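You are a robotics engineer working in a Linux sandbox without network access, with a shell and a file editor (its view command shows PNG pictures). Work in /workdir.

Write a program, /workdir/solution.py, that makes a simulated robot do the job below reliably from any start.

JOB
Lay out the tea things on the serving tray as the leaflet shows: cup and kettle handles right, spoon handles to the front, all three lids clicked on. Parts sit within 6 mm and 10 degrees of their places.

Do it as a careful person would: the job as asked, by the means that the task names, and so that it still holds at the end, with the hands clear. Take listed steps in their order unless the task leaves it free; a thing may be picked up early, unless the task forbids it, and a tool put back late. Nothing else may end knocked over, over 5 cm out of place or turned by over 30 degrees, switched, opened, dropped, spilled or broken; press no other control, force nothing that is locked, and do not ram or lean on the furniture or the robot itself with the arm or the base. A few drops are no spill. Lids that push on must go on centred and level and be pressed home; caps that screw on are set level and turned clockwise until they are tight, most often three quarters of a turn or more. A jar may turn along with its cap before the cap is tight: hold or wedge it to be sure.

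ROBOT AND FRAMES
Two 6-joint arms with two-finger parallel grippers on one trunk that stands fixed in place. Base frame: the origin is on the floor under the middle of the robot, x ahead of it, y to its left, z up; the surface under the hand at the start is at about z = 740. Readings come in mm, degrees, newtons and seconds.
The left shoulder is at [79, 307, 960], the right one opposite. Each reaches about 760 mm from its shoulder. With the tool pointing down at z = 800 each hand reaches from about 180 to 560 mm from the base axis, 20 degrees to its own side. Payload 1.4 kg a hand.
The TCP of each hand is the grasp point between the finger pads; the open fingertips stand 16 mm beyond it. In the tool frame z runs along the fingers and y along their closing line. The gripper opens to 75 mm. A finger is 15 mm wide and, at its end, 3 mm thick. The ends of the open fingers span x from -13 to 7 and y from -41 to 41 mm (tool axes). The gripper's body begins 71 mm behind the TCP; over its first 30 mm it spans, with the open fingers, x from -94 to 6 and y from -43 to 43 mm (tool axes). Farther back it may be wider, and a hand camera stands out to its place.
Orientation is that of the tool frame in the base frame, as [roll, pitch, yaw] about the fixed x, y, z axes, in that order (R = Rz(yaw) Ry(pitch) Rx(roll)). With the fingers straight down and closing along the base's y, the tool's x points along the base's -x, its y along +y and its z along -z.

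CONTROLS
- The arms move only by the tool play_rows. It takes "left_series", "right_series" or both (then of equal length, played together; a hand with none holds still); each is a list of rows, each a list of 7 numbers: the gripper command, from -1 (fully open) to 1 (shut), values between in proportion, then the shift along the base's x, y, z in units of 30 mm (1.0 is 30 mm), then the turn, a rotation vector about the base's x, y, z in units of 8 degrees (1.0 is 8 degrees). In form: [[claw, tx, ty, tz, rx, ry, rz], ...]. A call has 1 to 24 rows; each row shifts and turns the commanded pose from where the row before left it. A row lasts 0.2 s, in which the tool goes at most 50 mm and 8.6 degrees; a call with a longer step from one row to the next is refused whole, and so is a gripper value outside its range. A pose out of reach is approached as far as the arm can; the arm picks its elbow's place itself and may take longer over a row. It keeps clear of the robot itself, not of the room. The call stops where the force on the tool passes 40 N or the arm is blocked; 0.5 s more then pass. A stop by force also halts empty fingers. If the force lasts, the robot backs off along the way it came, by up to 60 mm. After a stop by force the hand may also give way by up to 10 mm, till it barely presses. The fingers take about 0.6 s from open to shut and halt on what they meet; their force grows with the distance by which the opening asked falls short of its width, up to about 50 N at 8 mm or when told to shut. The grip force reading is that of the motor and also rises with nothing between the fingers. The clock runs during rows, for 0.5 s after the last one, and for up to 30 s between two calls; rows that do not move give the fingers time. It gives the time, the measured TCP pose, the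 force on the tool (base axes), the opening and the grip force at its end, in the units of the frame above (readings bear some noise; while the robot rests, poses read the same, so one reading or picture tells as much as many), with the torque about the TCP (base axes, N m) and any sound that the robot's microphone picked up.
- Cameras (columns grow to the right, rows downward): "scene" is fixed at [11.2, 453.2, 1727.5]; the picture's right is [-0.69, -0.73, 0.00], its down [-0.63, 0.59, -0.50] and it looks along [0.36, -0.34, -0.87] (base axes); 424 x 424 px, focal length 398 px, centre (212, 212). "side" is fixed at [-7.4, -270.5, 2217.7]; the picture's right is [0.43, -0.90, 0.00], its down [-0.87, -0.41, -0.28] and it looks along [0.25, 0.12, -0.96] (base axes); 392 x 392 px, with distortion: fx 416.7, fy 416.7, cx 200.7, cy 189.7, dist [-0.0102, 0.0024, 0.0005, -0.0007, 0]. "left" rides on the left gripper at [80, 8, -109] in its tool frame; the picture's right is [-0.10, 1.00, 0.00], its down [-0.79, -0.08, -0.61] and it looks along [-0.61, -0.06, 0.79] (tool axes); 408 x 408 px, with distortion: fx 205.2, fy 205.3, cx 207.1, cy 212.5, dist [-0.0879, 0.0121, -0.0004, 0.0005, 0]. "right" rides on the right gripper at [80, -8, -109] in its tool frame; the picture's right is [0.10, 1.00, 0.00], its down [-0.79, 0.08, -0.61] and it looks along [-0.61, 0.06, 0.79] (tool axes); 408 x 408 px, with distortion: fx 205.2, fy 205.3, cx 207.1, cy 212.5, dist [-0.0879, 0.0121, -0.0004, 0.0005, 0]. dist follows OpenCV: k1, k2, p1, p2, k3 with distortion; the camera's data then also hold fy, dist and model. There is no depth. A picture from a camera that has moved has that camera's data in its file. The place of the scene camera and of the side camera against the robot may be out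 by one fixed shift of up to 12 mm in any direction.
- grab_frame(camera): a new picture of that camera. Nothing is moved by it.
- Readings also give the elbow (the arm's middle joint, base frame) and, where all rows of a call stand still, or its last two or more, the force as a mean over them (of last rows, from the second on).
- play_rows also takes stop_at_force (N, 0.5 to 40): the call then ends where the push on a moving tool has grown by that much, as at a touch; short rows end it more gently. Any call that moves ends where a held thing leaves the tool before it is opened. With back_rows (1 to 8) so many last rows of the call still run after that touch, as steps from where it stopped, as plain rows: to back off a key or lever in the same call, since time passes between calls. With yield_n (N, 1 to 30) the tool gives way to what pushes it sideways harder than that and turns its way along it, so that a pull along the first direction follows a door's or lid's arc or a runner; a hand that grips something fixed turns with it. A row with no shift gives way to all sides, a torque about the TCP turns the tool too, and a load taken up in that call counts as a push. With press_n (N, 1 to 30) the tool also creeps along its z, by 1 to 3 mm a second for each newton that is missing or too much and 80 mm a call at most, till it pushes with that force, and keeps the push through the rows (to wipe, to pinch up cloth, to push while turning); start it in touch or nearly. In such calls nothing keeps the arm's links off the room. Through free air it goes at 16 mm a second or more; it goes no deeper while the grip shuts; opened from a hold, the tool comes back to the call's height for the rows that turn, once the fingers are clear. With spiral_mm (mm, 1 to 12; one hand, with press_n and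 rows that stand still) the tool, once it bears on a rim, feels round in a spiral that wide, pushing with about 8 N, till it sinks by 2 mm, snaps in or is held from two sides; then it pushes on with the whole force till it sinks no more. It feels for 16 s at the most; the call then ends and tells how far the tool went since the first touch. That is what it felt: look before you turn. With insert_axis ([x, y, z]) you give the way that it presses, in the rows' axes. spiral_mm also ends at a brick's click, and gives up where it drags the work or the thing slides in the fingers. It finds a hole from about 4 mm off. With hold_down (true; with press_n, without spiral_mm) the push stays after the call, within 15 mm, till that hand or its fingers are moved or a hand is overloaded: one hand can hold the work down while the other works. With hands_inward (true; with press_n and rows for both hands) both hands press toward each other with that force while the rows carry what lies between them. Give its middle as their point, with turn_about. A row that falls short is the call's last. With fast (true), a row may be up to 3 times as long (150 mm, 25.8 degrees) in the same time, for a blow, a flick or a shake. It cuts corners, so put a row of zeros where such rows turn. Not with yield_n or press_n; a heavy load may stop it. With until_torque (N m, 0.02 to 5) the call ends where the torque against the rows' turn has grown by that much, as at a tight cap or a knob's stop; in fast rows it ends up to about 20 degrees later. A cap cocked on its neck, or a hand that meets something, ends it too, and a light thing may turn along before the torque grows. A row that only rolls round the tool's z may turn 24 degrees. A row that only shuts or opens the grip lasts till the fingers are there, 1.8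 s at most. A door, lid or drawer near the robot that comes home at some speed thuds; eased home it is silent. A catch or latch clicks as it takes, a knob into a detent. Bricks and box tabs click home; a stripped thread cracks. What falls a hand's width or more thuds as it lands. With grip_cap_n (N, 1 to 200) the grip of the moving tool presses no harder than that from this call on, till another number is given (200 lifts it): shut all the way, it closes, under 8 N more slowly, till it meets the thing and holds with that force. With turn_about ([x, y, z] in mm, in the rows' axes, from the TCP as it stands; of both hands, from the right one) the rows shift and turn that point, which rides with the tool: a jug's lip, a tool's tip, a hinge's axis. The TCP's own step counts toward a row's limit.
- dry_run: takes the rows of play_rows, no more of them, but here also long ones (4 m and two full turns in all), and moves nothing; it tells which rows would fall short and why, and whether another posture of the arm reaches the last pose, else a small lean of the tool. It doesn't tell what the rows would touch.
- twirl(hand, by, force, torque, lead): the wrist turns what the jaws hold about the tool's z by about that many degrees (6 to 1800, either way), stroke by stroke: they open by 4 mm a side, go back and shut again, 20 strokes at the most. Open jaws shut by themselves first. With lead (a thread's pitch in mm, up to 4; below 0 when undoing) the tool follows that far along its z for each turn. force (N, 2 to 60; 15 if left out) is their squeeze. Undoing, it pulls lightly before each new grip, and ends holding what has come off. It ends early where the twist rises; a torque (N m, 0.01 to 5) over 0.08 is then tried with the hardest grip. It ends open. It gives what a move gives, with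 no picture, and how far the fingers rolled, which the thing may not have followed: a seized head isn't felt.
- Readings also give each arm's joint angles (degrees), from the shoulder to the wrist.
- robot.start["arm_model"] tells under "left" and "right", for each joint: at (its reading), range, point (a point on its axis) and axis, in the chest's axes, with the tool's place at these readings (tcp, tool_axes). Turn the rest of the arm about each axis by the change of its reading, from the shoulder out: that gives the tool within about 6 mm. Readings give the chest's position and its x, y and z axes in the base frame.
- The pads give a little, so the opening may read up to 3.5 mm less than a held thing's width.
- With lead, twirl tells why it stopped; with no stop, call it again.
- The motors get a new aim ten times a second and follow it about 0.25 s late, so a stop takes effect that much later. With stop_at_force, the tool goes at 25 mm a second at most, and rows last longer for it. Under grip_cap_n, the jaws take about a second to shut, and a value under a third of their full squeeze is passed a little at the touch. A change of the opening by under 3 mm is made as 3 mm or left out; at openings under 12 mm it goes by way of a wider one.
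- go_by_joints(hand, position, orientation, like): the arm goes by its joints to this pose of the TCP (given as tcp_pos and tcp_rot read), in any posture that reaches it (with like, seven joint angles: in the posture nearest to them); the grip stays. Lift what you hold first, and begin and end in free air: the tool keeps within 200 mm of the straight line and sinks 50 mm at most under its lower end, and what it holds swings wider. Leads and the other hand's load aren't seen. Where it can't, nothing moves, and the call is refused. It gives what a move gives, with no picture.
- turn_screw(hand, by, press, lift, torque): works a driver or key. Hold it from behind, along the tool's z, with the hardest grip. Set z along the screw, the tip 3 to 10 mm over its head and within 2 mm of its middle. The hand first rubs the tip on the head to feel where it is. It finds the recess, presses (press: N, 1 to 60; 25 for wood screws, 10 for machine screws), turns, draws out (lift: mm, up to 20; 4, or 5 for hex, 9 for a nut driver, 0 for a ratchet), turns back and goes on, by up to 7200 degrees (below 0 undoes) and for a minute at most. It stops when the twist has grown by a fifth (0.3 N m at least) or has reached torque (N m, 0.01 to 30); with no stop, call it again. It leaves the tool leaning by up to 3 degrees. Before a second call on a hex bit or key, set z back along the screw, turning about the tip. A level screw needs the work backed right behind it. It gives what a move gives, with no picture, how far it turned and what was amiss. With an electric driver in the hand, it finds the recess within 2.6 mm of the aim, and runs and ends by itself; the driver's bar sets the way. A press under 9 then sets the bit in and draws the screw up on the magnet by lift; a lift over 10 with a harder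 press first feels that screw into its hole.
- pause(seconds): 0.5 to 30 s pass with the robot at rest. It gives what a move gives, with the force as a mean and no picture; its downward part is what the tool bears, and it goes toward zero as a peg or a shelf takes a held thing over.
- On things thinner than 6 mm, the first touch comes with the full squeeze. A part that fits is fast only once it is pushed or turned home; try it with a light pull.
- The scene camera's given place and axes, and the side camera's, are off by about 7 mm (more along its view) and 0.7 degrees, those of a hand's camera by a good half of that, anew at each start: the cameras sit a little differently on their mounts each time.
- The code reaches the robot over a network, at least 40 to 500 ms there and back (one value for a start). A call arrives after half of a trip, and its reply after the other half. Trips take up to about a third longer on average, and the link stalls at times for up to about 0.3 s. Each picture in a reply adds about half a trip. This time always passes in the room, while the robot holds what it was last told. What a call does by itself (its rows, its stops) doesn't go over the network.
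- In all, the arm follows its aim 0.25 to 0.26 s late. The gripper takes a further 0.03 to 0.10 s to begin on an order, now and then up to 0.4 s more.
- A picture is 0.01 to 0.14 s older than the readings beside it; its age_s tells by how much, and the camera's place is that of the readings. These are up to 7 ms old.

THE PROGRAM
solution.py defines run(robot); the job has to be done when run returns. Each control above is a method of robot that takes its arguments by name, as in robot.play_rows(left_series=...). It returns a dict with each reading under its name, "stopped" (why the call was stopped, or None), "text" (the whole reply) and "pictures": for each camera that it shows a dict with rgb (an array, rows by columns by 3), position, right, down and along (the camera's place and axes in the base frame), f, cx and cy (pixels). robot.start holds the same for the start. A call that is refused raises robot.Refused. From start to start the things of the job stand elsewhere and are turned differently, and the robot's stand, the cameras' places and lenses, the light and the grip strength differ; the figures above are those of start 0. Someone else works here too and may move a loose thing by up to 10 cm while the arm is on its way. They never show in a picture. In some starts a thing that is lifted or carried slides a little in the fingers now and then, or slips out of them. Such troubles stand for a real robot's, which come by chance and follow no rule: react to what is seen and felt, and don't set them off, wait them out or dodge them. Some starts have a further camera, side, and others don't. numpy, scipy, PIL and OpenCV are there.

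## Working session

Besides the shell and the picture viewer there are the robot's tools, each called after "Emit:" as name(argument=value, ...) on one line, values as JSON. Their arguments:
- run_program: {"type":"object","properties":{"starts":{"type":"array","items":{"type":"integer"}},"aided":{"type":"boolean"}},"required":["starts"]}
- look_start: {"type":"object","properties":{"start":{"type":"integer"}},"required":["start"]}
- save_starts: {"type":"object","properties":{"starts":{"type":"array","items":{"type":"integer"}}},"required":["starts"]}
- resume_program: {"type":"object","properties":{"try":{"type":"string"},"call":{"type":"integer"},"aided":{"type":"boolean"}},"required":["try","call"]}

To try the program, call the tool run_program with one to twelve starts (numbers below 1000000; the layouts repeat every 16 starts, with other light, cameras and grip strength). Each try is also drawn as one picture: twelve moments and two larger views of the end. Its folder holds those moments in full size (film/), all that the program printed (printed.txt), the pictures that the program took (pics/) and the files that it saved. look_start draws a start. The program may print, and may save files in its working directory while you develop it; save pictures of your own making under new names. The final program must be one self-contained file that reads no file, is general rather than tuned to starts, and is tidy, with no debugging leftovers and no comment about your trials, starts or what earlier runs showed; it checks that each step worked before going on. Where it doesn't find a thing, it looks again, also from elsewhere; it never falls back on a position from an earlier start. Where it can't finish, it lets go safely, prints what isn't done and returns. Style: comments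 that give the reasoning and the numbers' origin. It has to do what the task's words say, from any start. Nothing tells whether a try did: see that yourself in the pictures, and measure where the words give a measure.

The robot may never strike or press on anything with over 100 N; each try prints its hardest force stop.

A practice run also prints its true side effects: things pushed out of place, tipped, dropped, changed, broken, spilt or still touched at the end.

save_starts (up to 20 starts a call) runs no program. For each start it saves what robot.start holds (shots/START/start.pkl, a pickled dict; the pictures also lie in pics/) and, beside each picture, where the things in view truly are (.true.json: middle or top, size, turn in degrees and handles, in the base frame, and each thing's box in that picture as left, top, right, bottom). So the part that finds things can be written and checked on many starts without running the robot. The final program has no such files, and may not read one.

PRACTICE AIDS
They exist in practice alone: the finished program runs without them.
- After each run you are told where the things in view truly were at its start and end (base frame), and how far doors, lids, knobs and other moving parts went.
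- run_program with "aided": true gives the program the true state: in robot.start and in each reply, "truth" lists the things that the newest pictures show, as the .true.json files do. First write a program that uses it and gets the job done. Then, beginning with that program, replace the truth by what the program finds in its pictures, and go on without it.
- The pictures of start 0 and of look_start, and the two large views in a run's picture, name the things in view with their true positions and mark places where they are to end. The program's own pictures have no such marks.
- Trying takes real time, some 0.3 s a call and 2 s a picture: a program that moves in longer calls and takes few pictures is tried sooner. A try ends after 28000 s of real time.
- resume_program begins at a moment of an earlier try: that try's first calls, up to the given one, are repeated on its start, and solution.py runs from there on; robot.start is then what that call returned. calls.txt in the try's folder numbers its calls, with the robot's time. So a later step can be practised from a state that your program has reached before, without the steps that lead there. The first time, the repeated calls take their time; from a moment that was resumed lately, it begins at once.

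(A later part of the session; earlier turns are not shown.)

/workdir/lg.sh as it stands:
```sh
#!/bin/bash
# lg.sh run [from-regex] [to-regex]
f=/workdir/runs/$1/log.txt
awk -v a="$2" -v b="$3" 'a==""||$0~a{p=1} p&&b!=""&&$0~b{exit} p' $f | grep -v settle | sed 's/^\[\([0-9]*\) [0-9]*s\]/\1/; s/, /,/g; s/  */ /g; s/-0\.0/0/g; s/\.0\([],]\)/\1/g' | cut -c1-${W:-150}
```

```bash
cd /workdir; W=120 ./lg.sh 033_start3 "SUGAR PACK" "NAPKINS" | grep -v "fit v.*tray"; W=120 ./lg.sh 033_start3 "RIGHT SAUCER" "LEFT SAUCER" | grep -v "fit v.*tray"; W=120 ./lg.sh 033_start3 "RIGHT SPOON" "GLASS"| grep -v "fit v.*tray"
```

```text
194 SUGAR PACK cpu 25
194 take sugar pack at [716,-247,740] right tilt 57 at [708,-244,776] open 75 skew False
197 fit v[59] sugar pack d=[-1.2,2,-0.4,0,0.1,0.8] s=0.59 n=97
202 reached,left [0.6,1.4,1.4,0.1,0,0] F [-1,1,2]
203 grip 0 gap 63.2 F 14 moved [0.7,-0.5,-0.2]
205 in_hand v60 d=[0.1,0,0.2,-0.1,0.1,-0.4] s=0.53/0.53 gap 63.2 lean 1
205 put stage [302,162,746] tilt 57 at [298,155,781] level 1
208 in_hand v61 d=[0,0,0,0,0,0] s=0.73/0.75 gap 63.2 lean 0
212 reached,left [-2,-0.9,-2,-0.5,0.4,0.2] F [-2,-3,3]
213 high 1.1
214 grip 75 gap 74.9 F 0 moved [-1.3,0.5,0.4]
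216 fit v[62] sugar pack d=[-3,1.4,1.1,0,0.1,0.2] s=0.63 n=105
216 take sugar pack at [303,163,747] left tilt -0 at [300,165,786] open 62 skew False
219 fit v[63] sugar pack d=[0.7,0.1,0.3,0,0,-0.2] s=0.76 n=109
222 reached,left [0,0.4,0.5,0.1,-0.1,0.1] F [0,0,2]
223 grip 0 gap 39.4 F 12 moved [-0.9,0.7,-0.7]
225 in_hand v64 d=[0,1.1,-0.8,-0.3,-0.4,-0.1] s=0.67/0.68 gap 39.4 lean 0
225 put FINAL [390,32,770] tilt -1 at [387,31,808] level 1
227 in_hand v65 d=[0.1,0.1,-0.1,0,0,0.1] s=0.72/0.73 gap 39.4 lean 1
227 fit v[65] sugar tub d=[-0.4,-0.2,0.1,-0.1,0,-0.2] s=0.51 n=60
236 reached,left [-0.7,-0.2,-1.2,0.2,0.1,-0.2] F [-1,1,2]
236 high 1.5
237 grip 48 gap 48.4 F 0 moved [-0.7,0.5,-3]
241 fit v[66,67] sugar pack d=[-1.2,0.4,0.2,0.3,-0.8,0] s=0.68 n=193
241 stands [-1.6,-1,0.6,0.3,-0.8,-0.1]
241 = sugar pack TRUE [-1.2,1.7] yaw 0.0 z [10,43] tilt 0
241 TEA PACK cpu 28
241 take tea pack at [780,-348,740] right tilt 63 at [755,-351,777] open 75 skew False
244 fit v[68] tea pack d=[0.3,-2.4,-0.9,0,0,0.5] s=0.62 n=69
253 reached,left [-0.1,0.1,-0.5,-0.2,-0.1,0.1] F [-9,2,3]
254 grip 0 gap 62.8 F 12 moved [0.9,-0.1,0.8]
256 in_hand v69 d=[0.8,0,0.4,0.1,-0.3,-0.2] s=0.61/0.67 gap 62.8 lean 0
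256 put stage [578,114,740] tilt 62 at [565,91,778] level 1
259 in_hand v70 d=[0,0.1,0.1,0.1,0,0] s=0.75/0.74 gap 62.8 lean 0
263 reached,left [0,-0.8,-1.7,-0.1,0.1,0] F [-7,-3,2]
264 high 0.2
265 grip 75 gap 74.9 F 0 moved [1.3,0.8,1.2]
267 fit v[71] tea pack d=[1.1,-0.2,0,0,-0.1,-1] s=0.64 n=93
267 take tea pack at [579,114,740] left tilt 28 at [573,118,780] open 62 skew False
270 fit v[72] tea pack d=[0.3,0.3,0.1,0,0,0.4] s=0.76 n=127
274 reached,left [-0.2,-0.5,0.6,0.2,0.1,-0.4] F [0,-1,1]
275 grip 0 gap 39.0 F 13 moved [0.5,-0.2,-0.2]
277 in_hand v73 d=[0.4,1,-0.6,-0.6,-0.8,-0.1] s=0.69/0.70 gap 39.0 lean 1
277 put FINAL [388,112,770] tilt 27 at [383,111,810] level 1
279 in_hand v74 d=[0.1,0,-0.1,0,0.2,0.1] s=0.70/0.71 gap 39.0 lean 1
279 fit v[74] tea tub d=[-0.2,0.1,0.2,0,0,-0.1] s=0.44 n=121
283 reached,left [0.4,-1.1,0.3,-0.2,-0.3,0] F [0,0,2]
284 high -0.3
285 grip 48 gap 48.8 F 0 moved [0.2,0.1,0]
289 fit v[75,76] tea pack d=[-1.2,0.1,0.9,-0.6,-0.2,0.9] s=0.63 n=198
289 stands [-0.4,0.9,0.9,-0.6,-0.2,0.8]
289 = tea pack TRUE [-0.2,0.7] yaw 1.0 z [10,43] tilt 0
398 RIGHT SAUCER cpu 35
398 take saucer at [209,-309,740] left tilt -36 at [198,-258,764] open 20 skew False
401 fit v[97] saucer d=[-1.5,3.4,-0.3,0,0,0] s=0.61 n=58
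407 reached,left [0.7,0.3,-0.4,0.1,-0.5,-0.2] F [-3,7,2]
408 grip 0 gap 0.0 F 9 moved [-4.1,-2.6,4]
408 blocked: the jaws missed it
408 RECOVER the jaws missed it gap 0.0
409 grip 20 gap 19.9 F 0 moved [-0.2,0.3,-0.6]
410 LOOK FOR saucer
417 find saucer [(np.float64(0.61),[218,-327]),(np.float64(0.06),[272,-232])]
417 take saucer at [201,-514,741] right tilt -56 at [155,-536,762] open 20 skew False
419 fit v[101] saucer d=[0.1,-0.7,-0.6,-0.1,0,-0.4] s=0.66 n=221
422 reached,left [0.1,1.4,0.3,-0.2,0,0] F [-1,-3,-4]
423 grip 0 gap 3.5 F 58 moved [4.7,1.9,8.8]
425 in_hand v102 d=[0,-0.1,-0.5,-0.6,0.6,-0.1] s=0.48/0.49 gap 3.5 lean 11
425 put stage [542,-102,740] tilt 56 at [527,-151,774] level 0
428 in_hand v103 d=[0,0,-0.1,-0.2,0.1,-0.1] s=0.43/0.43 gap 3.5 lean 13
431 reached,left [0.5,-0.2,0.6,-0.1,0,-0.1] F [-6,1,2]
432 high -2.4
433 grip 20 gap 19.5 F 0 moved [0.6,0.1,0.3]
434 reached,left [1.2,-1,0.2,0,-0.3,-0.3] F [-6,1,2]
436 fit v[104] saucer d=[-0.8,1.8,-0.3,0,-0.1,-0.6] s=0.65 n=226
436 take saucer at [539,-104,739] left tilt 47 at [531,-52,762] open 20 skew False
439 fit v[105] saucer d=[-1.6,3,-0.4,-0.1,0.2,-0.3] s=0.69 n=243
445 reached,left [-3.2,-0.8,-1.2,0.1,0.4,-0.1] F [-6,3,2]
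447 grip 0 gap 3.1 F 52 moved [5.7,-10.3,19.9]
449 in_hand v106 d=[-0.4,-0.1,-0.5,3.1,0.1,-0.2] s=0.47/0.47 gap 3.1 lean 21
449 put FINAL [225,26,746] tilt 47 at [249,61,802] level 0
452 in_hand v107 d=[0,0,-0.1,0.2,0,0] s=0.36/0.36 gap 3.1 lean 27
457 reached,left [-0.5,0.6,-2.2,0.3,-0.3,-0.3] F [0,0,2]
458 high 0.5
459 grip 20 gap 19.9 F 1 moved [0.1,-0.1,0.1]
460 reached,left [0.9,0.7,-0.8,0.1,0.1,0.2] F [-3,0,2]
464 fit v[108,109] saucer d=[-4.8,-4.7,0.4,-0.2,0.1,0.1] s=0.71 n=595
464 stands [0.5,-2,0.1,-0.1,-0.2,0]
464 = right saucer TRUE [0.6,-1] yaw 0.0 z [6,23] tilt 0
564 RIGHT SPOON cpu 59
564 take spoon at [563,31,740] left tilt 46 at [563,27,759] open 30 skew False
566 fit v[130] spoon d=[1.9,-0.9,0,0,0,-0.7] s=0.64 n=79
575 reached,left [0,-0.8,2.5,-0.3,-0.1,-0.4] F [1,0,0]
578 grip 0 gap 12.1 F 23 moved [0.7,0.3,0.1]
580 in_hand v131 d=[0.3,-0.5,0.2,0.5,-0.3,-0.8] s=0.69/0.70 gap 12.1 lean 1
580 put stage [230,-265,740] tilt 47 at [230,-270,761] level 1
585 in_hand v132 d=[0,-0.1,0,0,0,0.1] s=0.64/0.62 gap 12.1 lean 0
592 reached,left [-0.2,0.3,-1.2,0.3,-0.1,0.1] F [-1,3,3]
594 high 0.1
596 grip 30 gap 30.0 F 0 moved [0.1,0,-0.3]
599 fit v[133] spoon d=[2.7,1.3,0.1,0,0,0.8] s=0.57 n=84
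599 take spoon at [233,-263,740] right tilt -0 at [233,-278,760] open 30 skew False
603 fit v[134] spoon d=[0.6,-1.1,0.2,0,0,0.6] s=0.56 n=72
613 reached,left [-0.9,-0.3,-0.1,-0.2,0.2,0] F [0,0,2]
615 grip 0 gap 12.5 F 21 moved [-1,0.2,0]
618 in_hand v135 d=[-0.2,-0.1,0.2,0.3,-0.1,-0.5] s=0.80/0.84 gap 12.5 lean 0
618 put FINAL [225,-56,749] tilt -0 at [210,-56,768] level 1
621 in_hand v136 d=[0,0,0,0,0,0] s=0.00/0.00 gap 12.5 lean 0
624 reached,left [-0.8,-1.1,-0.4,-0.2,0.3,-0.1] F [1,1,1]
624 high 0.5
625 grip 22 gap 21.4 F 0 moved [-0.1,0,-0.1]
629 fit v[137,138] spoon d=[-1,1.8,2.5,0.1,-0.3,-0.9] s=0.46 n=122
629 stands [-2,0.6,2.3,0.1,-0.2,-0.9]
629 = right spoon TRUE [-1.4,0.4] yaw 0.0 z [6,17] tilt 0
```

```bash
cd /workdir; cat src/p5_parts.py
```

```text
# ----------------------------------------------------------------------------------------------
# The things. Sizes and colours were measured in close-ups. Each frame has its origin under the
# thing's middle (under the axis of a cup or kettle), with x toward a handle.
# ----------------------------------------------------------------------------------------------

WHITE, GLAZE, GREY, STEEL, BLACK = (200,) * 3, (230,) * 3, (120,) * 3, (140,) * 3, (45,) * 3
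PINK, GREEN, YELLOW = (205, 150, 170), (55, 120, 70), (195, 180, 45)
BLUE, PURPLE, CORK = (70, 100, 170), (160, 110, 200), (175, 130, 80)
BROWN, GOLD = (105, 68, 60), (165, 135, 75)


def rib(ring):
    return loft([np.c_[ring(d), np.full(len(ring(d)), z)] for d, z in
                 ((2.4, 5), (2.4, 7), (1.4, RIB_TOP), (-1.4, RIB_TOP), (-2.4, 7), (-2.4, 5))], GOLD)


def tray_shape():
    corners = np.array([(1, 1), (-1, 1), (-1, -1), (1, -1)])
    return Shape(slab(220, 154, 19, BROWN, (-4, 0), (0, 16), (-1, 18), (-4, 18), (-10, TRAY_FLOOR)),
                 *[rib(lambda d: circle(28) * (r + d) + (x, y)) for x, y, r in RINGS.values()],
                 *[rib(lambda d: corners * (a + d, b + d) + (x, y)) for x, y, a, b in FRAMES.values()],
                 step=7)


def leaflet_shape():
    """An A3 sheet that leans back by 30 degrees, with its eight pictures of the tray."""
    sheet, print_ = turn(0, 60), np.array([(44, 17), (-38, 28), (-48, -17), (34, -29)])
    middles = [(x, 191) for x in (-147, -47, 53, 153)] + [(-147, 61), (-47, 61), (53, 76)]
    return Shape(slab(210, 148.5, 0, GLAZE, (0, -2), (0, 0), place=sheet @ shift(0, 148.5)),
                 *[profiled(lambda d: print_ + m, ((140, 115, 105), (0, 0), (0, 0.3)), sheet)
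                   for m in middles],
                 slab(43.5, 30.5, 0, BROWN, (0, 0), (0, 0.3), place=sheet @ shift(148.5, 71.5)),
                 box(WHITE, (-210, 210), (150, 300), (0, 250)), step=9)


def tub_shape(label):
    return Shape(slab(25.8, 40, 8, PINK, (-0.8, 0), (0, 40), (-2.8, 40), (170, 115, 135), (-3.4, 2.5)),
                 *[box(label, (x - 0.3, x + 0.3), (-24.6, 24.6), (12.3, 25.8)) for x in (-25.5, 25.5)],
                 *[box(label, (-14.8, 14.8), (y - 0.3, y + 0.3), (12.3, 25.8)) for y in (-39.7, 39.7)])


def pack_shape(colour):
    return Shape(box(colour, (-19.7, 19.7), (-32, 32), (0, 33)),
                 box(GLAZE, (-7.1, 7.1), (-32.3, 32.3), (0, 33.3)))


def lid_shape(label):
    return Shape(box(PINK, (-29.5, 29.5), (-43.2, 43.2), (0, 11)),
                 box(label, (-14.7, 14.7), (-25.5, 25.5), (10.8, 11.2)))


def stand_shape():
    oval = shift(z=26) @ turn(0, 90) @ np.diag([36, 30, 1, 1])
    return Shape(lathe(BLACK, (42, 0), (42, 6.6)),
                 *[lathe(BLACK, (1, y - 1), (1, y + 1), place=oval, sides=20) for y in (-15, 15)])


def kettle_shape():
    return Shape(lathe(BLACK, (58, 0), (59, 7), STEEL, (60, 12), (58, 36), (40.8, 122), BLACK,
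                       (40.8, 132), WHITE, (37.2, 132), (35, 35, 35), (54, 36), (54, 8)),
                 tube(BLACK, 8.8, (45, 117), (74, 119), (97, 101), (102, 76), (97, 49), (78, 35), (64, 35)),
                 loft([[(-40, 0, 115)] * 3, [(-40, 12, 122), (-40, -12, 122), (-46, 0, 98)],
                       [(-66, 0, 124)] * 3], STEEL), step=4.5)


def cup_shape():
    return Shape(lathe(GLAZE, (24.5, 0), (27.5, 3), (29.8, 51), BLUE, (29.9, 55.6), GLAZE,
                       (30, 62.3), (27.6, 62.3), WHITE, (26, 10), (90, 90, 90)),
                 tube(GLAZE, 3.7, (28, 52), (40, 54), (47, 49), (51.5, 39), (46, 27), (38, 21), (26, 20)))


def glass_shape():
    """All that shows of the glass for sure is its dark rim."""
    return Shape(loft([np.c_[circle(28) * r, np.full(28, z)] for r, z in
                       ((27.4, 91), (30, 91), (30, 92), (27.4, 92), (27.4, 91), (30, 91))], BLACK))


def sweet_shape():
    corners = np.array([(0, 1, 1), (0, -1, 1), (0, -1, -1), (0, 1, -1)])
    wing = [corners * (0, y, z) + (x, 0, 7) for x, y, z in
            ((10, 0, 0), (10, 4, 2), (19.6, 8.5, 1), (19.6, 0, 0))]
    return Shape(slab(11.2, 8.1, 4, PURPLE, (-3, 0), (0, 3), (0, 11.5), (-3, 14.5)),
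                 *[loft(apply(turn(2, a), wing), PURPLE) for a in (0, 180)], step=2.5)


def spoon_shape():
    return Shape(slab(6, 31.7, 0, BLACK, (-1, 0), (0, 2), (0, 9.3), (-1.5, 11), place=shift(0, -26.8)),
                 box(STEEL, (-2.5, 2.5), (5, 25), (4, 6)),
                 lathe(STEEL, (0.6, 0), (1, 5), (0.6, 7), sides=16,
                       place=shift(0, 41.7) @ np.diag([12, 17, 1, 1])))


# -- ways to take hold

SAUCER_RIM = 58.0, 14.0     # radius and height of its lower edge
TILTS = (-35, -20, 0, 15, 28, 38, 46, 52, 57, 60, 62.5)     # positive with the camera below
FINE_TILTS = TILTS + (22, 33, 42)      # for what lies in the narrow strip behind the tray


def pinches(width, spots, headings, tilts=TILTS, skews=(), spare=22):
    """Grasps with the fingers upright on two sides: (open pose, shut pose, width, opening, cost).

    A spot is (x, y, height of the fingertips, cost). A skew grasp comes down turned away from the
    thing's sides, and turns the thing into line as it shuts."""
    grasps = []
    for (x, y, low, cost), heading, tilt in itertools.product(spots, headings, tilts):
        T = tool(heading, tilt)
        pad, tips = apply(T, (-3, 0, 8)), apply(T, [(5.5, 0, 16), (-11.5, 0, 16)])
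        T[:3, 3] = x - pad[0], y - pad[1], low - tips[:, 2].min()
        cost += (tilt / (38 if tilt > 0 else 25)) ** 2
        grasps.append((T, T, width, min(width + spare, OPEN), cost))
        for skew in skews if tilt > 25 else ():
            for sign in (-1, 1):
                grasps.append((stood(x, y, 0, sign * skew) @ shift(-x, -y) @ T, T, width,
                               min(width + spare + skew, OPEN), cost + 2 + skew / 8))
    return grasps


def rim_pinches():
    """The saucer is wider than the jaws: one finger slides under its rim, the other lies on it."""
    grasps = []
    for tilt, roll, slant in itertools.product((62, 56, 50, 44, 38, 30), (90, -90), (0, -20, 20, -35, 35)):
        T = tool(0, tilt, roll)
        up, down = T[:3, 1] * np.sign(T[2, 1]), T[:3, 2].copy()
        T = T @ turn(1, slant)
        # The lower pad comes up against the rim's edge as the fingertip is about to meet the ground.
        depth = min((13.2 - 3 * up[2]) / -down[2], 18) - 8.5 * abs(np.sin(np.radians(slant)))
        T[:3, 3] = (-SAUCER_RIM[0], 0, SAUCER_RIM[1]) + 20 / 2 * up + depth * down - apply(T, (-3, 0, 16))
        grasps.append((T, T, 3.5, 20, ((62 - tilt) / 10) ** 2 + abs(slant) / 15))
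    return grasps


def pad_normal(T):
    """The closing line of a hand that lies on its side, pointing upward."""
    return T[..., :3, 1] * np.sign(T[..., 2:3, 1])


def backed(T, entry):
    """Where fingers that slide in under a rim start from: back up a slope half as steep as the pads."""
    T = T.copy()
    T[..., :3, 3] += entry * unit((0, 0, 1) - pad_normal(T))
    return T


def kettle_pinches():
    """On its rim, between handle and spout, with the pads leaning inward as its wall does."""
    lean = about((38.7, 0, 129), turn(1, -7))
    return [(turn(2, a) @ lean @ T, turn(2, a) @ lean @ T, *rest)
            for a in (*range(-135, -44, 15), *range(45, 136, 15))
            for T, _, *rest in pinches(5, [(38.7, 0, 117, 0)], (-90, 90), (0, 15, 28, 38), spare=23)]


def hanging(grasp):
    """A pinched saucer in the tool frame: it turns until its wall (22 degrees steep) lies flat
    between the pads, so it hangs with its far side low."""
    out = unit(apply(grasp, (-3, 0, 0)) * (1, 1, 0))
    wall = np.r_[-np.sin(np.radians(22)) * out[:2], np.cos(np.radians(22))]
    pads, point = pad_normal(grasp), 57 * out + (0, 0, 15)
    held = inv(grasp) @ about(point, nudge([0, 0, 0, *np.degrees(np.arccos(wall @ pads))
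                                            * unit(np.cross(wall, pads))]))
    return shift(y=-apply(held, point)[1]) @ held


def loosened(width):
    """The opening that lets a thing go."""
    return np.clip(width + 9, 20, OPEN)


class Kind:
    """period: the turn after which it is the same again (0 if round); level: the height of its
    clearest outline; foot: the radius that it stands within; weight and squeeze in N."""

    def __init__(self, name, shape, period, level, foot=0, weight=0, squeeze=0, grasps=(), count=1):
        self.name, self.shape, self.period, self.level = name, shape, period, level
        self.foot, self.weight, self.squeeze, self.count = foot, weight, squeeze, count
        self.turns = turn(2, np.arange(0, 360, period or 15))
        self.skin = shape.surface(90 if name == "board" else 1.8).astype(np.float32)
        if shape.low[2] > 0 and grasps:
            self.skin = np.r_[self.skin, self.skin[::4] * (0.85, 0.85, 0)]      # the glass's unseen foot
        self.twin = None
        self.entry = 22.0 if name == "saucer" else 0.0      # how far the fingers slide in sideways
        # Tubs and spoon frames leave no room for fingers: the last millimetres are a drop.
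        self.drop = {"tea pack": 19, "sugar pack": 19, "spoon": 3}.get(name, 0)
        if grasps:
            opens, shuts, self.widths, self.openings, self.costs = map(np.array, zip(*grasps))
            self.opens, self.shuts = self.turns @ opens[:, None], self.turns @ shuts[:, None]
            self.skew = abs(opens - shuts).max((1, 2)) > 0
            self.loose = loosened(self.widths)
            self.bulk = shape.surface(9)
            self.bulk = np.r_[self.bulk, self.bulk[::2] * (1, 1, 0)]


def make_kinds():
    kinds = [
        Kind("tray", tray_shape(), 360, 18),
        Kind("board", Shape(box((60, 60, 65), (-150, BOARD_FRONT), (-BOARD_END, BOARD_END),
                                (796, BOARD_TOP)), step=12), 360, 0),
        Kind("leaflet", leaflet_shape(), 360, 0),
        Kind("basket", Shape(slab(156.5, 116.5, 26, GREY, (-10, 0), (0, 62.5), STEEL, (-3, 62.5), GREY,
                                  (-13, 4)), step=7), 180, 62),
        Kind("stand", stand_shape(), 180, 6, 42, 1.0, 25, pinches(
            32, [(0, 0, 26, 0), (-14, 0, 30, 1.5), (-24, 0, 26, 3)], (0,), skews=(20, 35, 50))),
        Kind("kettle", kettle_shape(), 360, 132, 60, 3.0, 50, kettle_pinches()),
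        Kind("napkin pack", Shape(box(WHITE, (-50, 50), (-10.5, 10.5), (0, 66)),
                                  box(BLUE, (-12.8, 12.8), (-10.8, 10.8), (0, 66.3))),
             180, 66, 51, 0.3, 15, pinches(21, [(0, 0, 52, 0)], (0,), TILTS[:6])),
        Kind("kettle lid", Shape(lathe(BLACK, (36, 0), (39, 4), (39, 11), WHITE, (35.2, 12), BLACK,
                                       (8.5, 15), (12, 26), (11.5, 31))),
             0, 12, 37, 0.4, 40, pinches(23, [(0, 0, 16.5, 0)], (0,), spare=28)),
        Kind("coaster", Shape(lathe(CORK, (34, 0), (34, 13), (29.8, 13), (29.8, 3))),
             0, 13, 34, 0.2, 15, pinches(68, [(0, 0, 6.5, 0)], (0,))),
        Kind("sweet", sweet_shape(), 180, 9, 22, 0.1, 6,
             pinches(16, [(0, 0, 6.5, 0)], (0,), FINE_TILTS, (20, 35))
             + pinches(27, [(0, 0, 2.5, 3)], (90,), FINE_TILTS, (20,), spare=36)),
        Kind("saucer", Shape(lathe(GLAZE, (33, 0), (34, 4), (58, 14), (58, 16.5), (52.8, 16.5), BLUE,
                                   (50, 15.4), GLAZE, (27.6, 7.5), (26, 5), sides=36)),
             0, 16, 34, 1.2, 45, rim_pinches(), count=2),
        Kind("spoon", spoon_shape(), 360, 9, 60, 0.2, 25, pinches(
            12, [(0, -12, 3.5, 0), (0, -30, 3.5, 1), (0, -48, 3.5, 2.5)], (-90, 90), FINE_TILTS, (20, 35),
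            spare=18), count=2),
        Kind("glass", glass_shape(), 0, 92, 26, 1.2, 20, pinches(60, [(0, 0, 70, 0)], (0,))),
        Kind("cup", cup_shape(), 360, 62, 26, 1.2, 25, pinches(
            60, [(0, 0, 40, 0)], (0, 20, 40, -20, -40, 180, 160, 140, 200, 220)), count=2)]
    for name, colour in (("tea", GREEN), ("sugar", YELLOW)):
        kinds += [
            Kind(name + " tub", tub_shape(colour), 180, 40, 45, 0.4, 20, pinches(
                52, [(0, 0, 21, 0), (0, -16, 24, 1.5), (0, -29, 29, 3), (0, -35, 31, 10)], (90,), skews=(12, 20))
                + pinches(3, [(0, y, 27, 4) for y in (-38.6, 38.6)] + [(-13, y, 29, 7) for y in (-38.6, 38.6)],
                          (0,), TILTS[2:10], skews=(20,), spare=18)),
            Kind(name + " pack", pack_shape(colour), 180, 33, 38, 0.3, 15, pinches(
                39.5, [(0, 0, 23, 0), (0, -14, 23, 1.5), (0, -24, 23, 3), (0, -32, 26, 9)], (90,), skews=(20, 35))
                + pinches(64, [(0, 0, 23, 1), (-11, 0, 23, 3), (-17, 0, 25, 6), (-22, 0, 26, 12)], (0,))),
            Kind(name + " lid", lid_shape(colour), 180, 11, 52, 0.2, 40, pinches(
                59, [(0, 0, 2, 0), (0, 10, 2, 1), (0, 20, 2, 2), (0, -25, 2, 4)], (90,), skews=(12,)))]
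    for tea, sugar in zip(kinds[-6:-3], kinds[-3:]):
        tea.twin, sugar.twin = sugar, tea
    return {kind.name: kind for kind in kinds}


class Thing:
    def __init__(self, kind, pose):
        self.kind, self.pose = kind, pose
        self.place = None        # the place of the leaflet's plan that it has been laid in

    @property
    def body(self):
        return self.kind.shape, self.pose

    @property
    def middle(self):
        return apply(self.pose, self.kind.shape.middle)

    def covers(self, points):
        """Which of the points lie over or under the thing."""
        local, shape = apply(inv(self.pose), points)[..., :2], self.kind.shape
        if self.kind.period in (0, 360) and abs(shape.low[0] - shape.low[1]) < 9:
            return norm(local) < -shape.low[1]
        return ((local > shape.low[:2]) & (local < shape.high[:2])).all(-1)
```

```bash
cd /workdir; cat src/p6_see.py; cat smoke.py | head -70
```

```text
# ----------------------------------------------------------------------------------------------
# Seeing: a shape's pose is fitted so that its edges fall on like steps of colour in the pictures
# ----------------------------------------------------------------------------------------------


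def twists(frame, points):
    """How the points move for 1 mm along, and one degree about, each of the frame's axes."""
    axes = frame[:3, :3].T[:, None]
    return np.r_[np.broadcast_to(axes, (3, len(points), 3)),
                 np.radians(np.cross(axes, points - frame[:3, 3]))]


def outline(shape, pose, view, others):
    """The shape's edge points that the view shows: their indices, their places, the edges' normals
    in the picture and the step of colour to expect there."""
    facing = ((apply(inv(pose), view.eye) - shape.quads[:, 0]) * shape.normals).sum(1) > 0
    one, two = facing[shape.sides].T
    index = np.flatnonzero((one != two) | (one & shape.marked))
    points, tangents = apply(pose, shape.points[index]), shape.tangents[index] @ pose[:3, :3].T
    uv, rays, far = view.project(points), unit(points - view.eye), norm(points - view.eye)
    across = np.cross(rays, tangents)
    keep = (view.free(uv) > 4) & (norm(across) > 0.3)
    keep[keep] = cast(view.eye, rays[keep], [(shape, pose)])[0] > far[keep] - 1
    index, points, tangents, uv, rays, far, across = (
        a[keep] for a in (index, points, tangents, uv, rays, far, across))
    across = unit(across) / view.focal[0]
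    rays = unit(np.r_[rays - across, rays + across])
    own, colour = cast(view.eye, rays, [(shape, pose)])
    depth, behind = cast(view.eye, rays, others)
    behind[np.isinf(depth)] = WHITE
    # What the shape rests on may seem to cut into it by a few millimetres.
    colour = np.where((own < depth + 3)[:, None], colour, behind).reshape(2, -1, 3) @ OPPONENT
    keep = (depth.reshape(2, -1).min(0) > far - 4) & np.isfinite(own.reshape(2, -1)).any(0)
    normals = unit(view.project(points + tangents) - uv)[:, ::-1] * (1, -1)
    normals *= np.sign(((view.project(points + 200 * across) - uv) * normals).sum(1))[:, None]
    steps = (colour[1] - colour[0]) / (colour[..., :1].mean(0) + 30)
    return index[keep], points[keep], normals[keep], steps[keep]


class Evidence:
    """What lies across each expected edge of some bodies, in half pixels up to reach either way."""

    def __init__(self, bodies, views, others, frame, reach):
        self.offsets = np.arange(-2 * reach, 2 * reach + 1) / 2
        wide = np.arange(-2 * reach - 2, 2 * reach + 3) / 2
        rates, lines, steps, trust = [], [], [], []
        for view, (k, (shape, pose)) in itertools.product(views, enumerate(bodies)):
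            index, points, normals, step = outline(shape, pose, view, bodies[:k] + bodies[k + 1:] + others)
            uv = view.project(points)
            rates.append(((view.project(points + 0.1 * twists(frame, points)) - uv)
                          * normals).sum(-1).T / 0.1)
            places = uv[:, None] + wide[:, None] * normals[:, None]
            along = normals[:, None, ::-1] * (0.9, -0.9)
            lines.append((sample(view.lab, places + along, np.nan)
                          + sample(view.lab, places - along, np.nan)) / 2)
            steps.append(step)
            # Edges at the foot, where a shadow lies, count less; so do those far from the frame.
            trust.append(np.where(shape.points[index, 2] < 2.5, 0.3, 1)
                         / (1 + (norm(points - frame[:3, 3]) / 150) ** 2))
        self.rates, lines, steps, trust = map(np.concatenate, (rates, lines, steps, trust))
        size = norm(steps)[:, None]
        change = np.nan_to_num(lines[:, 4:] - lines[:, :-4])
        level = np.nan_to_num((lines[:, 4:, 0] + lines[:, :-4, 0]) / 2) + 30
        # Where both sides are expected alike, shading decides which is the brighter.
        self.rise = np.where(size > 0.2, np.einsum("nsc,nc->ns", change, unit(steps)),
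                             abs(change[..., 0]))
        alike = np.clip(self.rise / (norm(change) + 1e-6), 0, 1) ** 3
        strength = (self.rise / level / (0.03 + 0.17 * size)) ** 2
        self.quality = alike * strength / (1 + strength)
        self.weight = np.clip(size[:, 0] / 0.35, 0.4, 1) * trust
        self.peaks = np.zeros_like(self.rise, bool)
        self.peaks[:, 1:-1] = (self.rise[:, 1:-1] > self.rise[:, :-2]) & (
            self.rise[:, 1:-1] >= self.rise[:, 2:])

    def search(self, twists, blur):
        """The support that the edges give to each of the twists."""
        support = cv2.GaussianBlur((self.quality * self.peaks).astype(np.float32), (0, 0),
                                   2 * blur, sigmaY=0.01) * 5 * blur
        support = np.minimum(support, 1) * self.weight[:, None].astype(np.float32)
        support[:, [0, -1]] = 0
        sums, firsts = [], np.arange(len(support)) * len(self.offsets)
        for some in np.array_split(twists, len(twists) // 2000 + 1):
            slots = np.clip(2 * (some @ self.rates.T - self.offsets[0]) + 0.5, 0, len(self.offsets) - 1)
            sums.append(support.ravel()[slots.astype(int) + firsts].sum(1))
        return np.concatenate(sums)

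    def nearest(self, expected, scale):
        """The best edge near each expected offset: its offset and its quality."""
        liking = self.quality * self.peaks * np.exp(-((self.offsets - expected[:, None]) / scale) ** 2 / 2)
        rows, slot = np.arange(len(liking)), np.clip(liking.argmax(1), 1, len(self.offsets) - 2)
        before, top, after = (self.rise[rows, slot + k] for k in (-1, 0, 1))
        fine = np.clip((after - before) / np.maximum(4 * top - 2 * (before + after), 1e-6), -0.5, 0.5)
        return self.offsets[slot] + fine / 2, (self.quality * self.peaks)[rows, slot]


def fit(bodies, views, others, spread, frame=None, window=None):
    """Fit (shape, pose)s as one to the views, from a guess that may be off by spread along and about
    the axes of frame (the first's own, if none). A window of twists is searched first.

    Gives the first's pose, the share of the edges that are found, and how many are in sight."""
    frame = bodies[0][1] if frame is None else frame
    held, total = [inv(frame) @ pose for _, pose in bodies], np.zeros(6)
    stages = [(5, 2.0), (3, 1.0)] if window is None else [(0, 0), (4, 1.5), (3, 1.0)]
    for reach, scale in stages:
        if not reach:
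            pixel = min(norm(view.eye - frame[:3, 3]) / view.focal[0] for view in views)
            span = norm(window[:, :3]).max() + np.radians(norm(window[:, 3:]).max()) * bodies[0][0].radius
        seen = Evidence([(shape, frame @ T) for (shape, _), T in zip(bodies, held)], views, others, frame,
                        reach or int(min(span / pixel, 30)) + 3)
        if len(seen.weight) < 12:
            return frame @ held[0], 0.0, 0
        x = np.zeros(6)
        if not reach:
            x = window[(seen.search(window, 1.2) * (1 - 0.01 * norm(window / spread) ** 2)).argmax()]
        for _ in range(3 if reach else 0):
            offsets, quality = seen.nearest(seen.rates @ x, scale)
            # Errors run alike along an edge, so a point counts as if it were 1.5 pixels off.
            w = seen.weight * quality / (1 + ((offsets - seen.rates @ x) / scale * 1.5) ** 2) / 1.5 ** 2
            prior = 1 / np.square(spread)
            x = np.linalg.solve((seen.rates.T * w) @ seen.rates + np.diag(prior),
                                (seen.rates.T * w) @ offsets - prior * total)
        frame, total = frame @ nudge(x), total + x
    found = quality * np.exp(-(offsets - seen.rates @ x) ** 2 / 2 / 1.2 ** 2)
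    return frame @ held[0], found @ seen.weight / seen.weight.sum(), seen.weight.sum()


def window(*axes):
    """All twists made of the given (limit, step) or None along and about x, y and z."""
    ranges = [np.arange(-(a[0] // a[1]), a[0] // a[1] + 1) * a[1] if a else [0.0] for a in axes]
    return np.stack(np.meshgrid(*ranges), -1).reshape(-1, 6)


# -- finding things without a guess

CELL = 2.5


def plan_edges(kind):
    """The kind's level outline from above: points, normals and steps of colour.

    Short sides count as much as long ones, lest any long line pass for a slim thing."""
    view = View(dict(rgb=np.zeros((8, 8, 3)), f=500, cx=200, cy=200), shift(z=900) @ turn(0, 180))
    view.room = np.full((400, 400), 9, np.float32)
    ground = Shape(box((160, 160, 160), (-400, 400), (-400, 400), (-2, -1)), step=900)
    _, points, normals, steps = outline(kind.shape, np.eye(4), view, [(ground, np.eye(4))])
    keep = (abs(points[:, 2] - kind.level) < 5) & (norm(steps) > 0.1)
    points, normals, steps = points[keep, :2], normals[keep] * (1, -1), steps[keep]
    weight = np.minimum(norm(steps), 0.5)
    weight = weight / (np.square(normals @ normals.T) @ weight)
    return points, normals, unit(steps) * (weight / weight.sum())[:, None]


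def plan_gradients(views, plane):
    """The pictures' steps of colour, laid onto a level grid and averaged: an outline at just that
    height falls on the same cells in all of them."""
    total, count = np.zeros((2, *plane.shape), np.float32), np.zeros(plane.shape[:2], np.float32)
    for view in views:
        coarse = view.project(plane[::4, ::4]).astype(np.float32)
        uv = sample(coarse, np.stack(np.indices(plane.shape[:2])[::-1], -1) / 4, -99)
        lab = cv2.GaussianBlur(sample(view.lab, uv), (0, 0), 0.7)
        steps = np.array(np.gradient(lab, axis=(1, 0))) / (lab[..., :1] + 30)
        rays = view.eye - plane
        weight = (view.free(uv) > 4) * (rays[..., 2] / norm(rays) ** 2 * 300).clip(0) ** 3
        total += steps * (weight / np.sqrt(np.square(steps).sum((0, 3)) + 0.03 ** 2))[..., None]
        count += weight
    return (total / (count + 0.02)[..., None]).transpose(0, 3, 1, 2)


def guesses(kind, views, middle, half, ground, yaws, most, taken):
    """The likeliest upright poses of a kind within a rectangle of the table, off the taken things."""
    margin = kind.shape.radius
    plane = grid(half[0] + margin, half[1] + margin, CELL, ground + kind.level) + (*middle, 0)
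    size = [fft.next_fast_len(n, True) for n in plane.shape[:2]]
    spectrum = fft.rfft2(plan_gradients(views, plane), size)
    points, normals, steps = plan_edges(kind)
    scores = []
    for yaw in yaws:
        R = turn(2, yaw)[:2, :2]
        column, row = np.round(-points @ R.T / CELL).astype(int).T
        pattern = np.zeros((*size, 2, 3), np.float32)
        np.add.at(pattern, (row, column), (normals @ R.T)[:, :, None] * steps[:, None])
        scores.append(fft.irfft2((spectrum * fft.rfft2(pattern.transpose(2, 3, 0, 1))).sum((0, 1)), size))
    scores = np.array(scores)[:, :plane.shape[0], :plane.shape[1]]
    best, found = scores.max(0) * (abs(plane[..., :2] - middle) < half).all(-1), []
    for thing in taken:
        best[thing.covers(plane)] = 0
    while len(found) < most and best.max() > 0.1:
        at = np.unravel_index(best.argmax(), best.shape)
        found.append((best[at], stood(*plane[at][:2], ground, yaws[scores[:, at[0], at[1]].argmax()])))
        best[norm(plane - plane[at]) < 0.45 * margin] = 0
    return found


def best_views(views, point, count=3):
    """The views that show the point nearest, and clear of the fingers."""
    def merit(view):
        far = norm(point - view.eye)
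        return min(view.free(view.project(point)) * far / view.focal[0], 45) / far ** 1.5
    return [view for view in sorted(views, key=merit, reverse=True)[:count] if merit(view) > 0]


def likeness(shape, pose, views, others):
    """How well the colours on and around the shape go with those that it would show there."""
    seen, expected = [], []
    for view in views:
        middle = apply(pose, shape.middle)
        along = unit(middle - view.eye)
        right = unit(np.cross(view.pose[:3, 1], along))
        points = middle + (shape.radius + 8) * grid(1, 1, 0.05)[..., :2] @ [right, np.cross(along, right)]
        rays = unit(points - view.eye).reshape(-1, 3)
        own, colour = cast(view.eye, rays, [(shape, pose)])
        depth, behind = cast(view.eye, rays, others)
        behind[np.isinf(depth)] = WHITE
        shown = np.isfinite(own) & (own < depth + 3)
        uv = view.project(points)
        keep = (cv2.dilate(shown.reshape(41, 41).astype(np.uint8), np.ones((7, 7))) > 0) & (view.free(uv) > 3)
        if keep.sum() > 20:
            for pile, rgb in ((seen, sample(view.rgb, uv)[keep]),
                              (expected, np.where(shown[:, None], colour, behind)[keep.ravel()])):
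                tone = np.log(rgb + 25) @ OPPONENT
                pile.append(tone - tone.mean(0))
    return unit(np.concatenate(seen).ravel()) @ unit(np.concatenate(expected).ravel()) if seen else 0.0


# The upper side of a handle as (x, z), the width that it shows within, and whether it is brighter
# (1) or darker (-1) than what lies behind it.
HANDLES = {"cup": ([(34, 55), (37, 56), (40, 56), (43, 55), (46, 52.5), (49, 49), (51, 44)], 7.5, 1),
           "kettle": ([(56, 120), (64, 120), (72, 120), (80, 116), (88, 110), (96, 102), (101, 85)], 14, -1)}


def handle_turns(kind, pose, views):
    """The turns of a round body at which the pictures show a ridge where its handle would be."""
    path, width, sign = HANDLES[kind.name]
    yaws = np.arange(0, 360, 1.5)
    lines = apply(pose @ turn(2, yaws), [(x, y, z) for y in (-width, 0, width) for x, z in path])
    left, crest, right = np.split(lines, 3, 1)
    total, count = 0, 3
    for view in views:
        uv, rays, far = view.project(lines), unit(crest - view.eye), norm(crest - view.eye)
        a, b, c = np.split(sign * np.log(sample(view.lab, uv)[..., 0] + 15), 3, 1)
        body = Shape(lathe(WHITE, (kind.foot, 0), (path[0][0] - 0.7 * width, kind.level)), step=99)
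        clear = cast(view.eye, rays.reshape(-1, 3), [(body, pose)])[0].reshape(far.shape) > far - 3
        weight = (clear * (view.free(uv).reshape(len(yaws), 3, -1).min(1) > 2)
                  * np.square(norm(np.cross(rays, unit(right - left))) * 250 / far))
        total += (np.tanh(np.minimum(b - a, b - c) / 0.15).clip(-0.3) * weight).sum(1)
        count += weight.sum(1)
    ridge, turns = sum(np.roll(total / count, k) * (3 - abs(k)) for k in range(-2, 3)), []
    while len(turns) < 4 and ridge.max() > (0.5 * turns[0][0] if turns else -9):
        turns.append((ridge.max(), yaws[ridge.argmax()]))
        ridge[abs(wrap(yaws - turns[-1][1])) < 20] = -9
    return [yaw for _, yaw in turns]


UPRIGHT = np.array([6, 6, 0.6, 0.2, 0.2, 8])      # how far a guess at a standing thing may be off


def around(kind, reach=4.5):
    """The window in which a standing thing is looked for near a guess."""
    return window((reach, 1.5), (reach, 1.5), None, None, None, (12, 3) if kind.period else None)


def find(kind, views, middle, half, ground, bodies, taken):
    """Things of a kind within a rectangle of the table: (score, thing), the likeliest first.

    ground tells the height that a thing stands at, and the bodies may hide it; the taken things
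    leave no room for it."""
    round_body = kind.name in ("cup", "kettle", "stand") or not kind.period
    yaws = [0] if round_body else np.arange(0, kind.period, max(300 / kind.shape.radius, 4))
    found = []
    most = 10 if kind.name in ("spoon", "sweet") else 4
    for _, pose in guesses(kind, views, middle, half, ground(middle), yaws, most, taken):
        pose[2, 3] = ground(pose[:2, 3])
        near = best_views(views, apply(pose, kind.shape.middle))
        if not near:
            continue
        turns = range(0, 180, 20) if kind.name == "stand" else [0]
        if kind.name in HANDLES:
            pose = fit([(kind.shape, pose)], near, bodies, UPRIGHT, window=around(kind))[0]
            turns = handle_turns(kind, pose, near)
        for yaw in turns:
            T, score, _ = fit([(kind.shape, pose @ turn(2, yaw))], near, bodies, UPRIGHT,
                              window=around(kind))
            # The two tubs, packs and lids differ in a colour alone, which may show only from aside.
            wide = best_views(views, T[:3, 3], 8)
            if not kind.twin or likeness(kind.shape, T, wide, bodies) > likeness(kind.twin.shape, T, wide, bodies):
                found.append((score * (1 + likeness(kind.shape, T, near, bodies)) / 2, Thing(kind, T)))
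    best = []
    for score, thing in sorted(found, key=lambda entry: -entry[0]):
        points = apply(thing.pose, kind.skin[::40])
        if all(other.covers(points).mean() < 0.15 for _, other in best):
            best.append((score, thing))
    return best
"""smoke.py layouts... : whole job on a kinematic robot with perfect sight; random noise exercises the retries (NOISE=1)"""
from lib import *
import os,traceback
NOISE=float(os.environ.get('NOISE',0));rng=np.random.default_rng(int(os.environ.get('SEED',0)))
class F2(Fake):
    def play_rows(s,**k):
        r=Fake.play_rows(s,**k);h='left' if 'left_series' in k else 'right';c=k[h+'_series'][-1][0];m=JOB.move
        g=(1-c)/2*75
        if c>.9 and m: g=m.width-1
        s.r[h+'_finger_gap']=r[h+'_finger_gap']=g;s.calls+=1;return r
    def dry_run(s,**k): return dict(text='every row is in reach')
    calls=0
def fit(bodies,views,others,spread,frame=None,window=None):
    P=bodies[0][1]
    if NOISE and np.array_equal(spread,SET_DOWN) and rng.random()<.3: P=shift(*rng.normal(0,5,2))@P
    return P,.5,100
def likeness(*a): return 1.
def find(kind,views,middle,*a): return [(1,Thing(kind,stood(*middle,JOB.ground(middle),yaw_of(JOB.move.thing.pose) if JOB.move else 0)))]
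import lib;lib.fit=fit;lib.likeness=likeness;lib.find=find
Arm.commands=lambda s,q,way:np.reshape(q,(-1,6))
Arm.learn=lambda *a,**k:None
Arm.state=lambda s,reading=None:(s.q,0*s.q,s.reading if reading is None else reading)
Arm.give=lambda s,q,push=(0,0,0):jacobian(s.hand,q)[:3].T@np.array(push,float)*1e-5
_p=Arm.press
def press(a):
    _p(a);a.snapped=rng.random()>.5*NOISE;return a.snapped
Arm.press=press
EV=[]
def bi(s,m): Exception.__init__(s,m);EV.append(m[:18])
Blocked.__init__=bi
_t=Job.take
def take(s,m):
    EV.append(1);r=_t(s,m)
    if NOISE and rng.random()<.1: raise Blocked('test')
    return r
Job.take=take
for n in map(int,sys.argv[1:]):
    job,d,V=offline_job(n);job.robot=F2(n);JOB=job
    for h in HANDS: job.arms[h].robot=job.robot
    job.things=[Thing(job.kinds[a],P) for a,P in pickle.load(open(f'v/things{n}.pkl','rb'))];job.tray=job.things[0];job.surveyed=True
    off=job.tray.pose[0,3]-[t for t in d['truth'] if 'tray' in t['name']][0]['centre'][0]
    for t in job.things: t.pose=shift(-off)@t.pose
    for a in job.arms.values(): a.errors=a.errors-off*(np.arange(17)==12)
    job.park(job.arms['left'],job.terrain());job.park(job.arms['right'],job.terrain());out=[];t0=time.time()
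    for place in PLAN:
        EV.clear()
        try: job.lay(place)
        except Lost as e: out.append(f'{place} LOST {e} {EV[:4]}');break
        except Exception: print(traceback.format_exc()[-700:]);break
        if EV!=[1]: out.append(f"{place}*{EV.count(1)}"+''.join(f' [{e}]' for e in EV if e!=1))
    else:
        if hasattr(job,'finish'): job.finish()
    print(n,f'{time.time()-t0:.0f}s',job.robot.calls,', '.join(out),flush=True)
```

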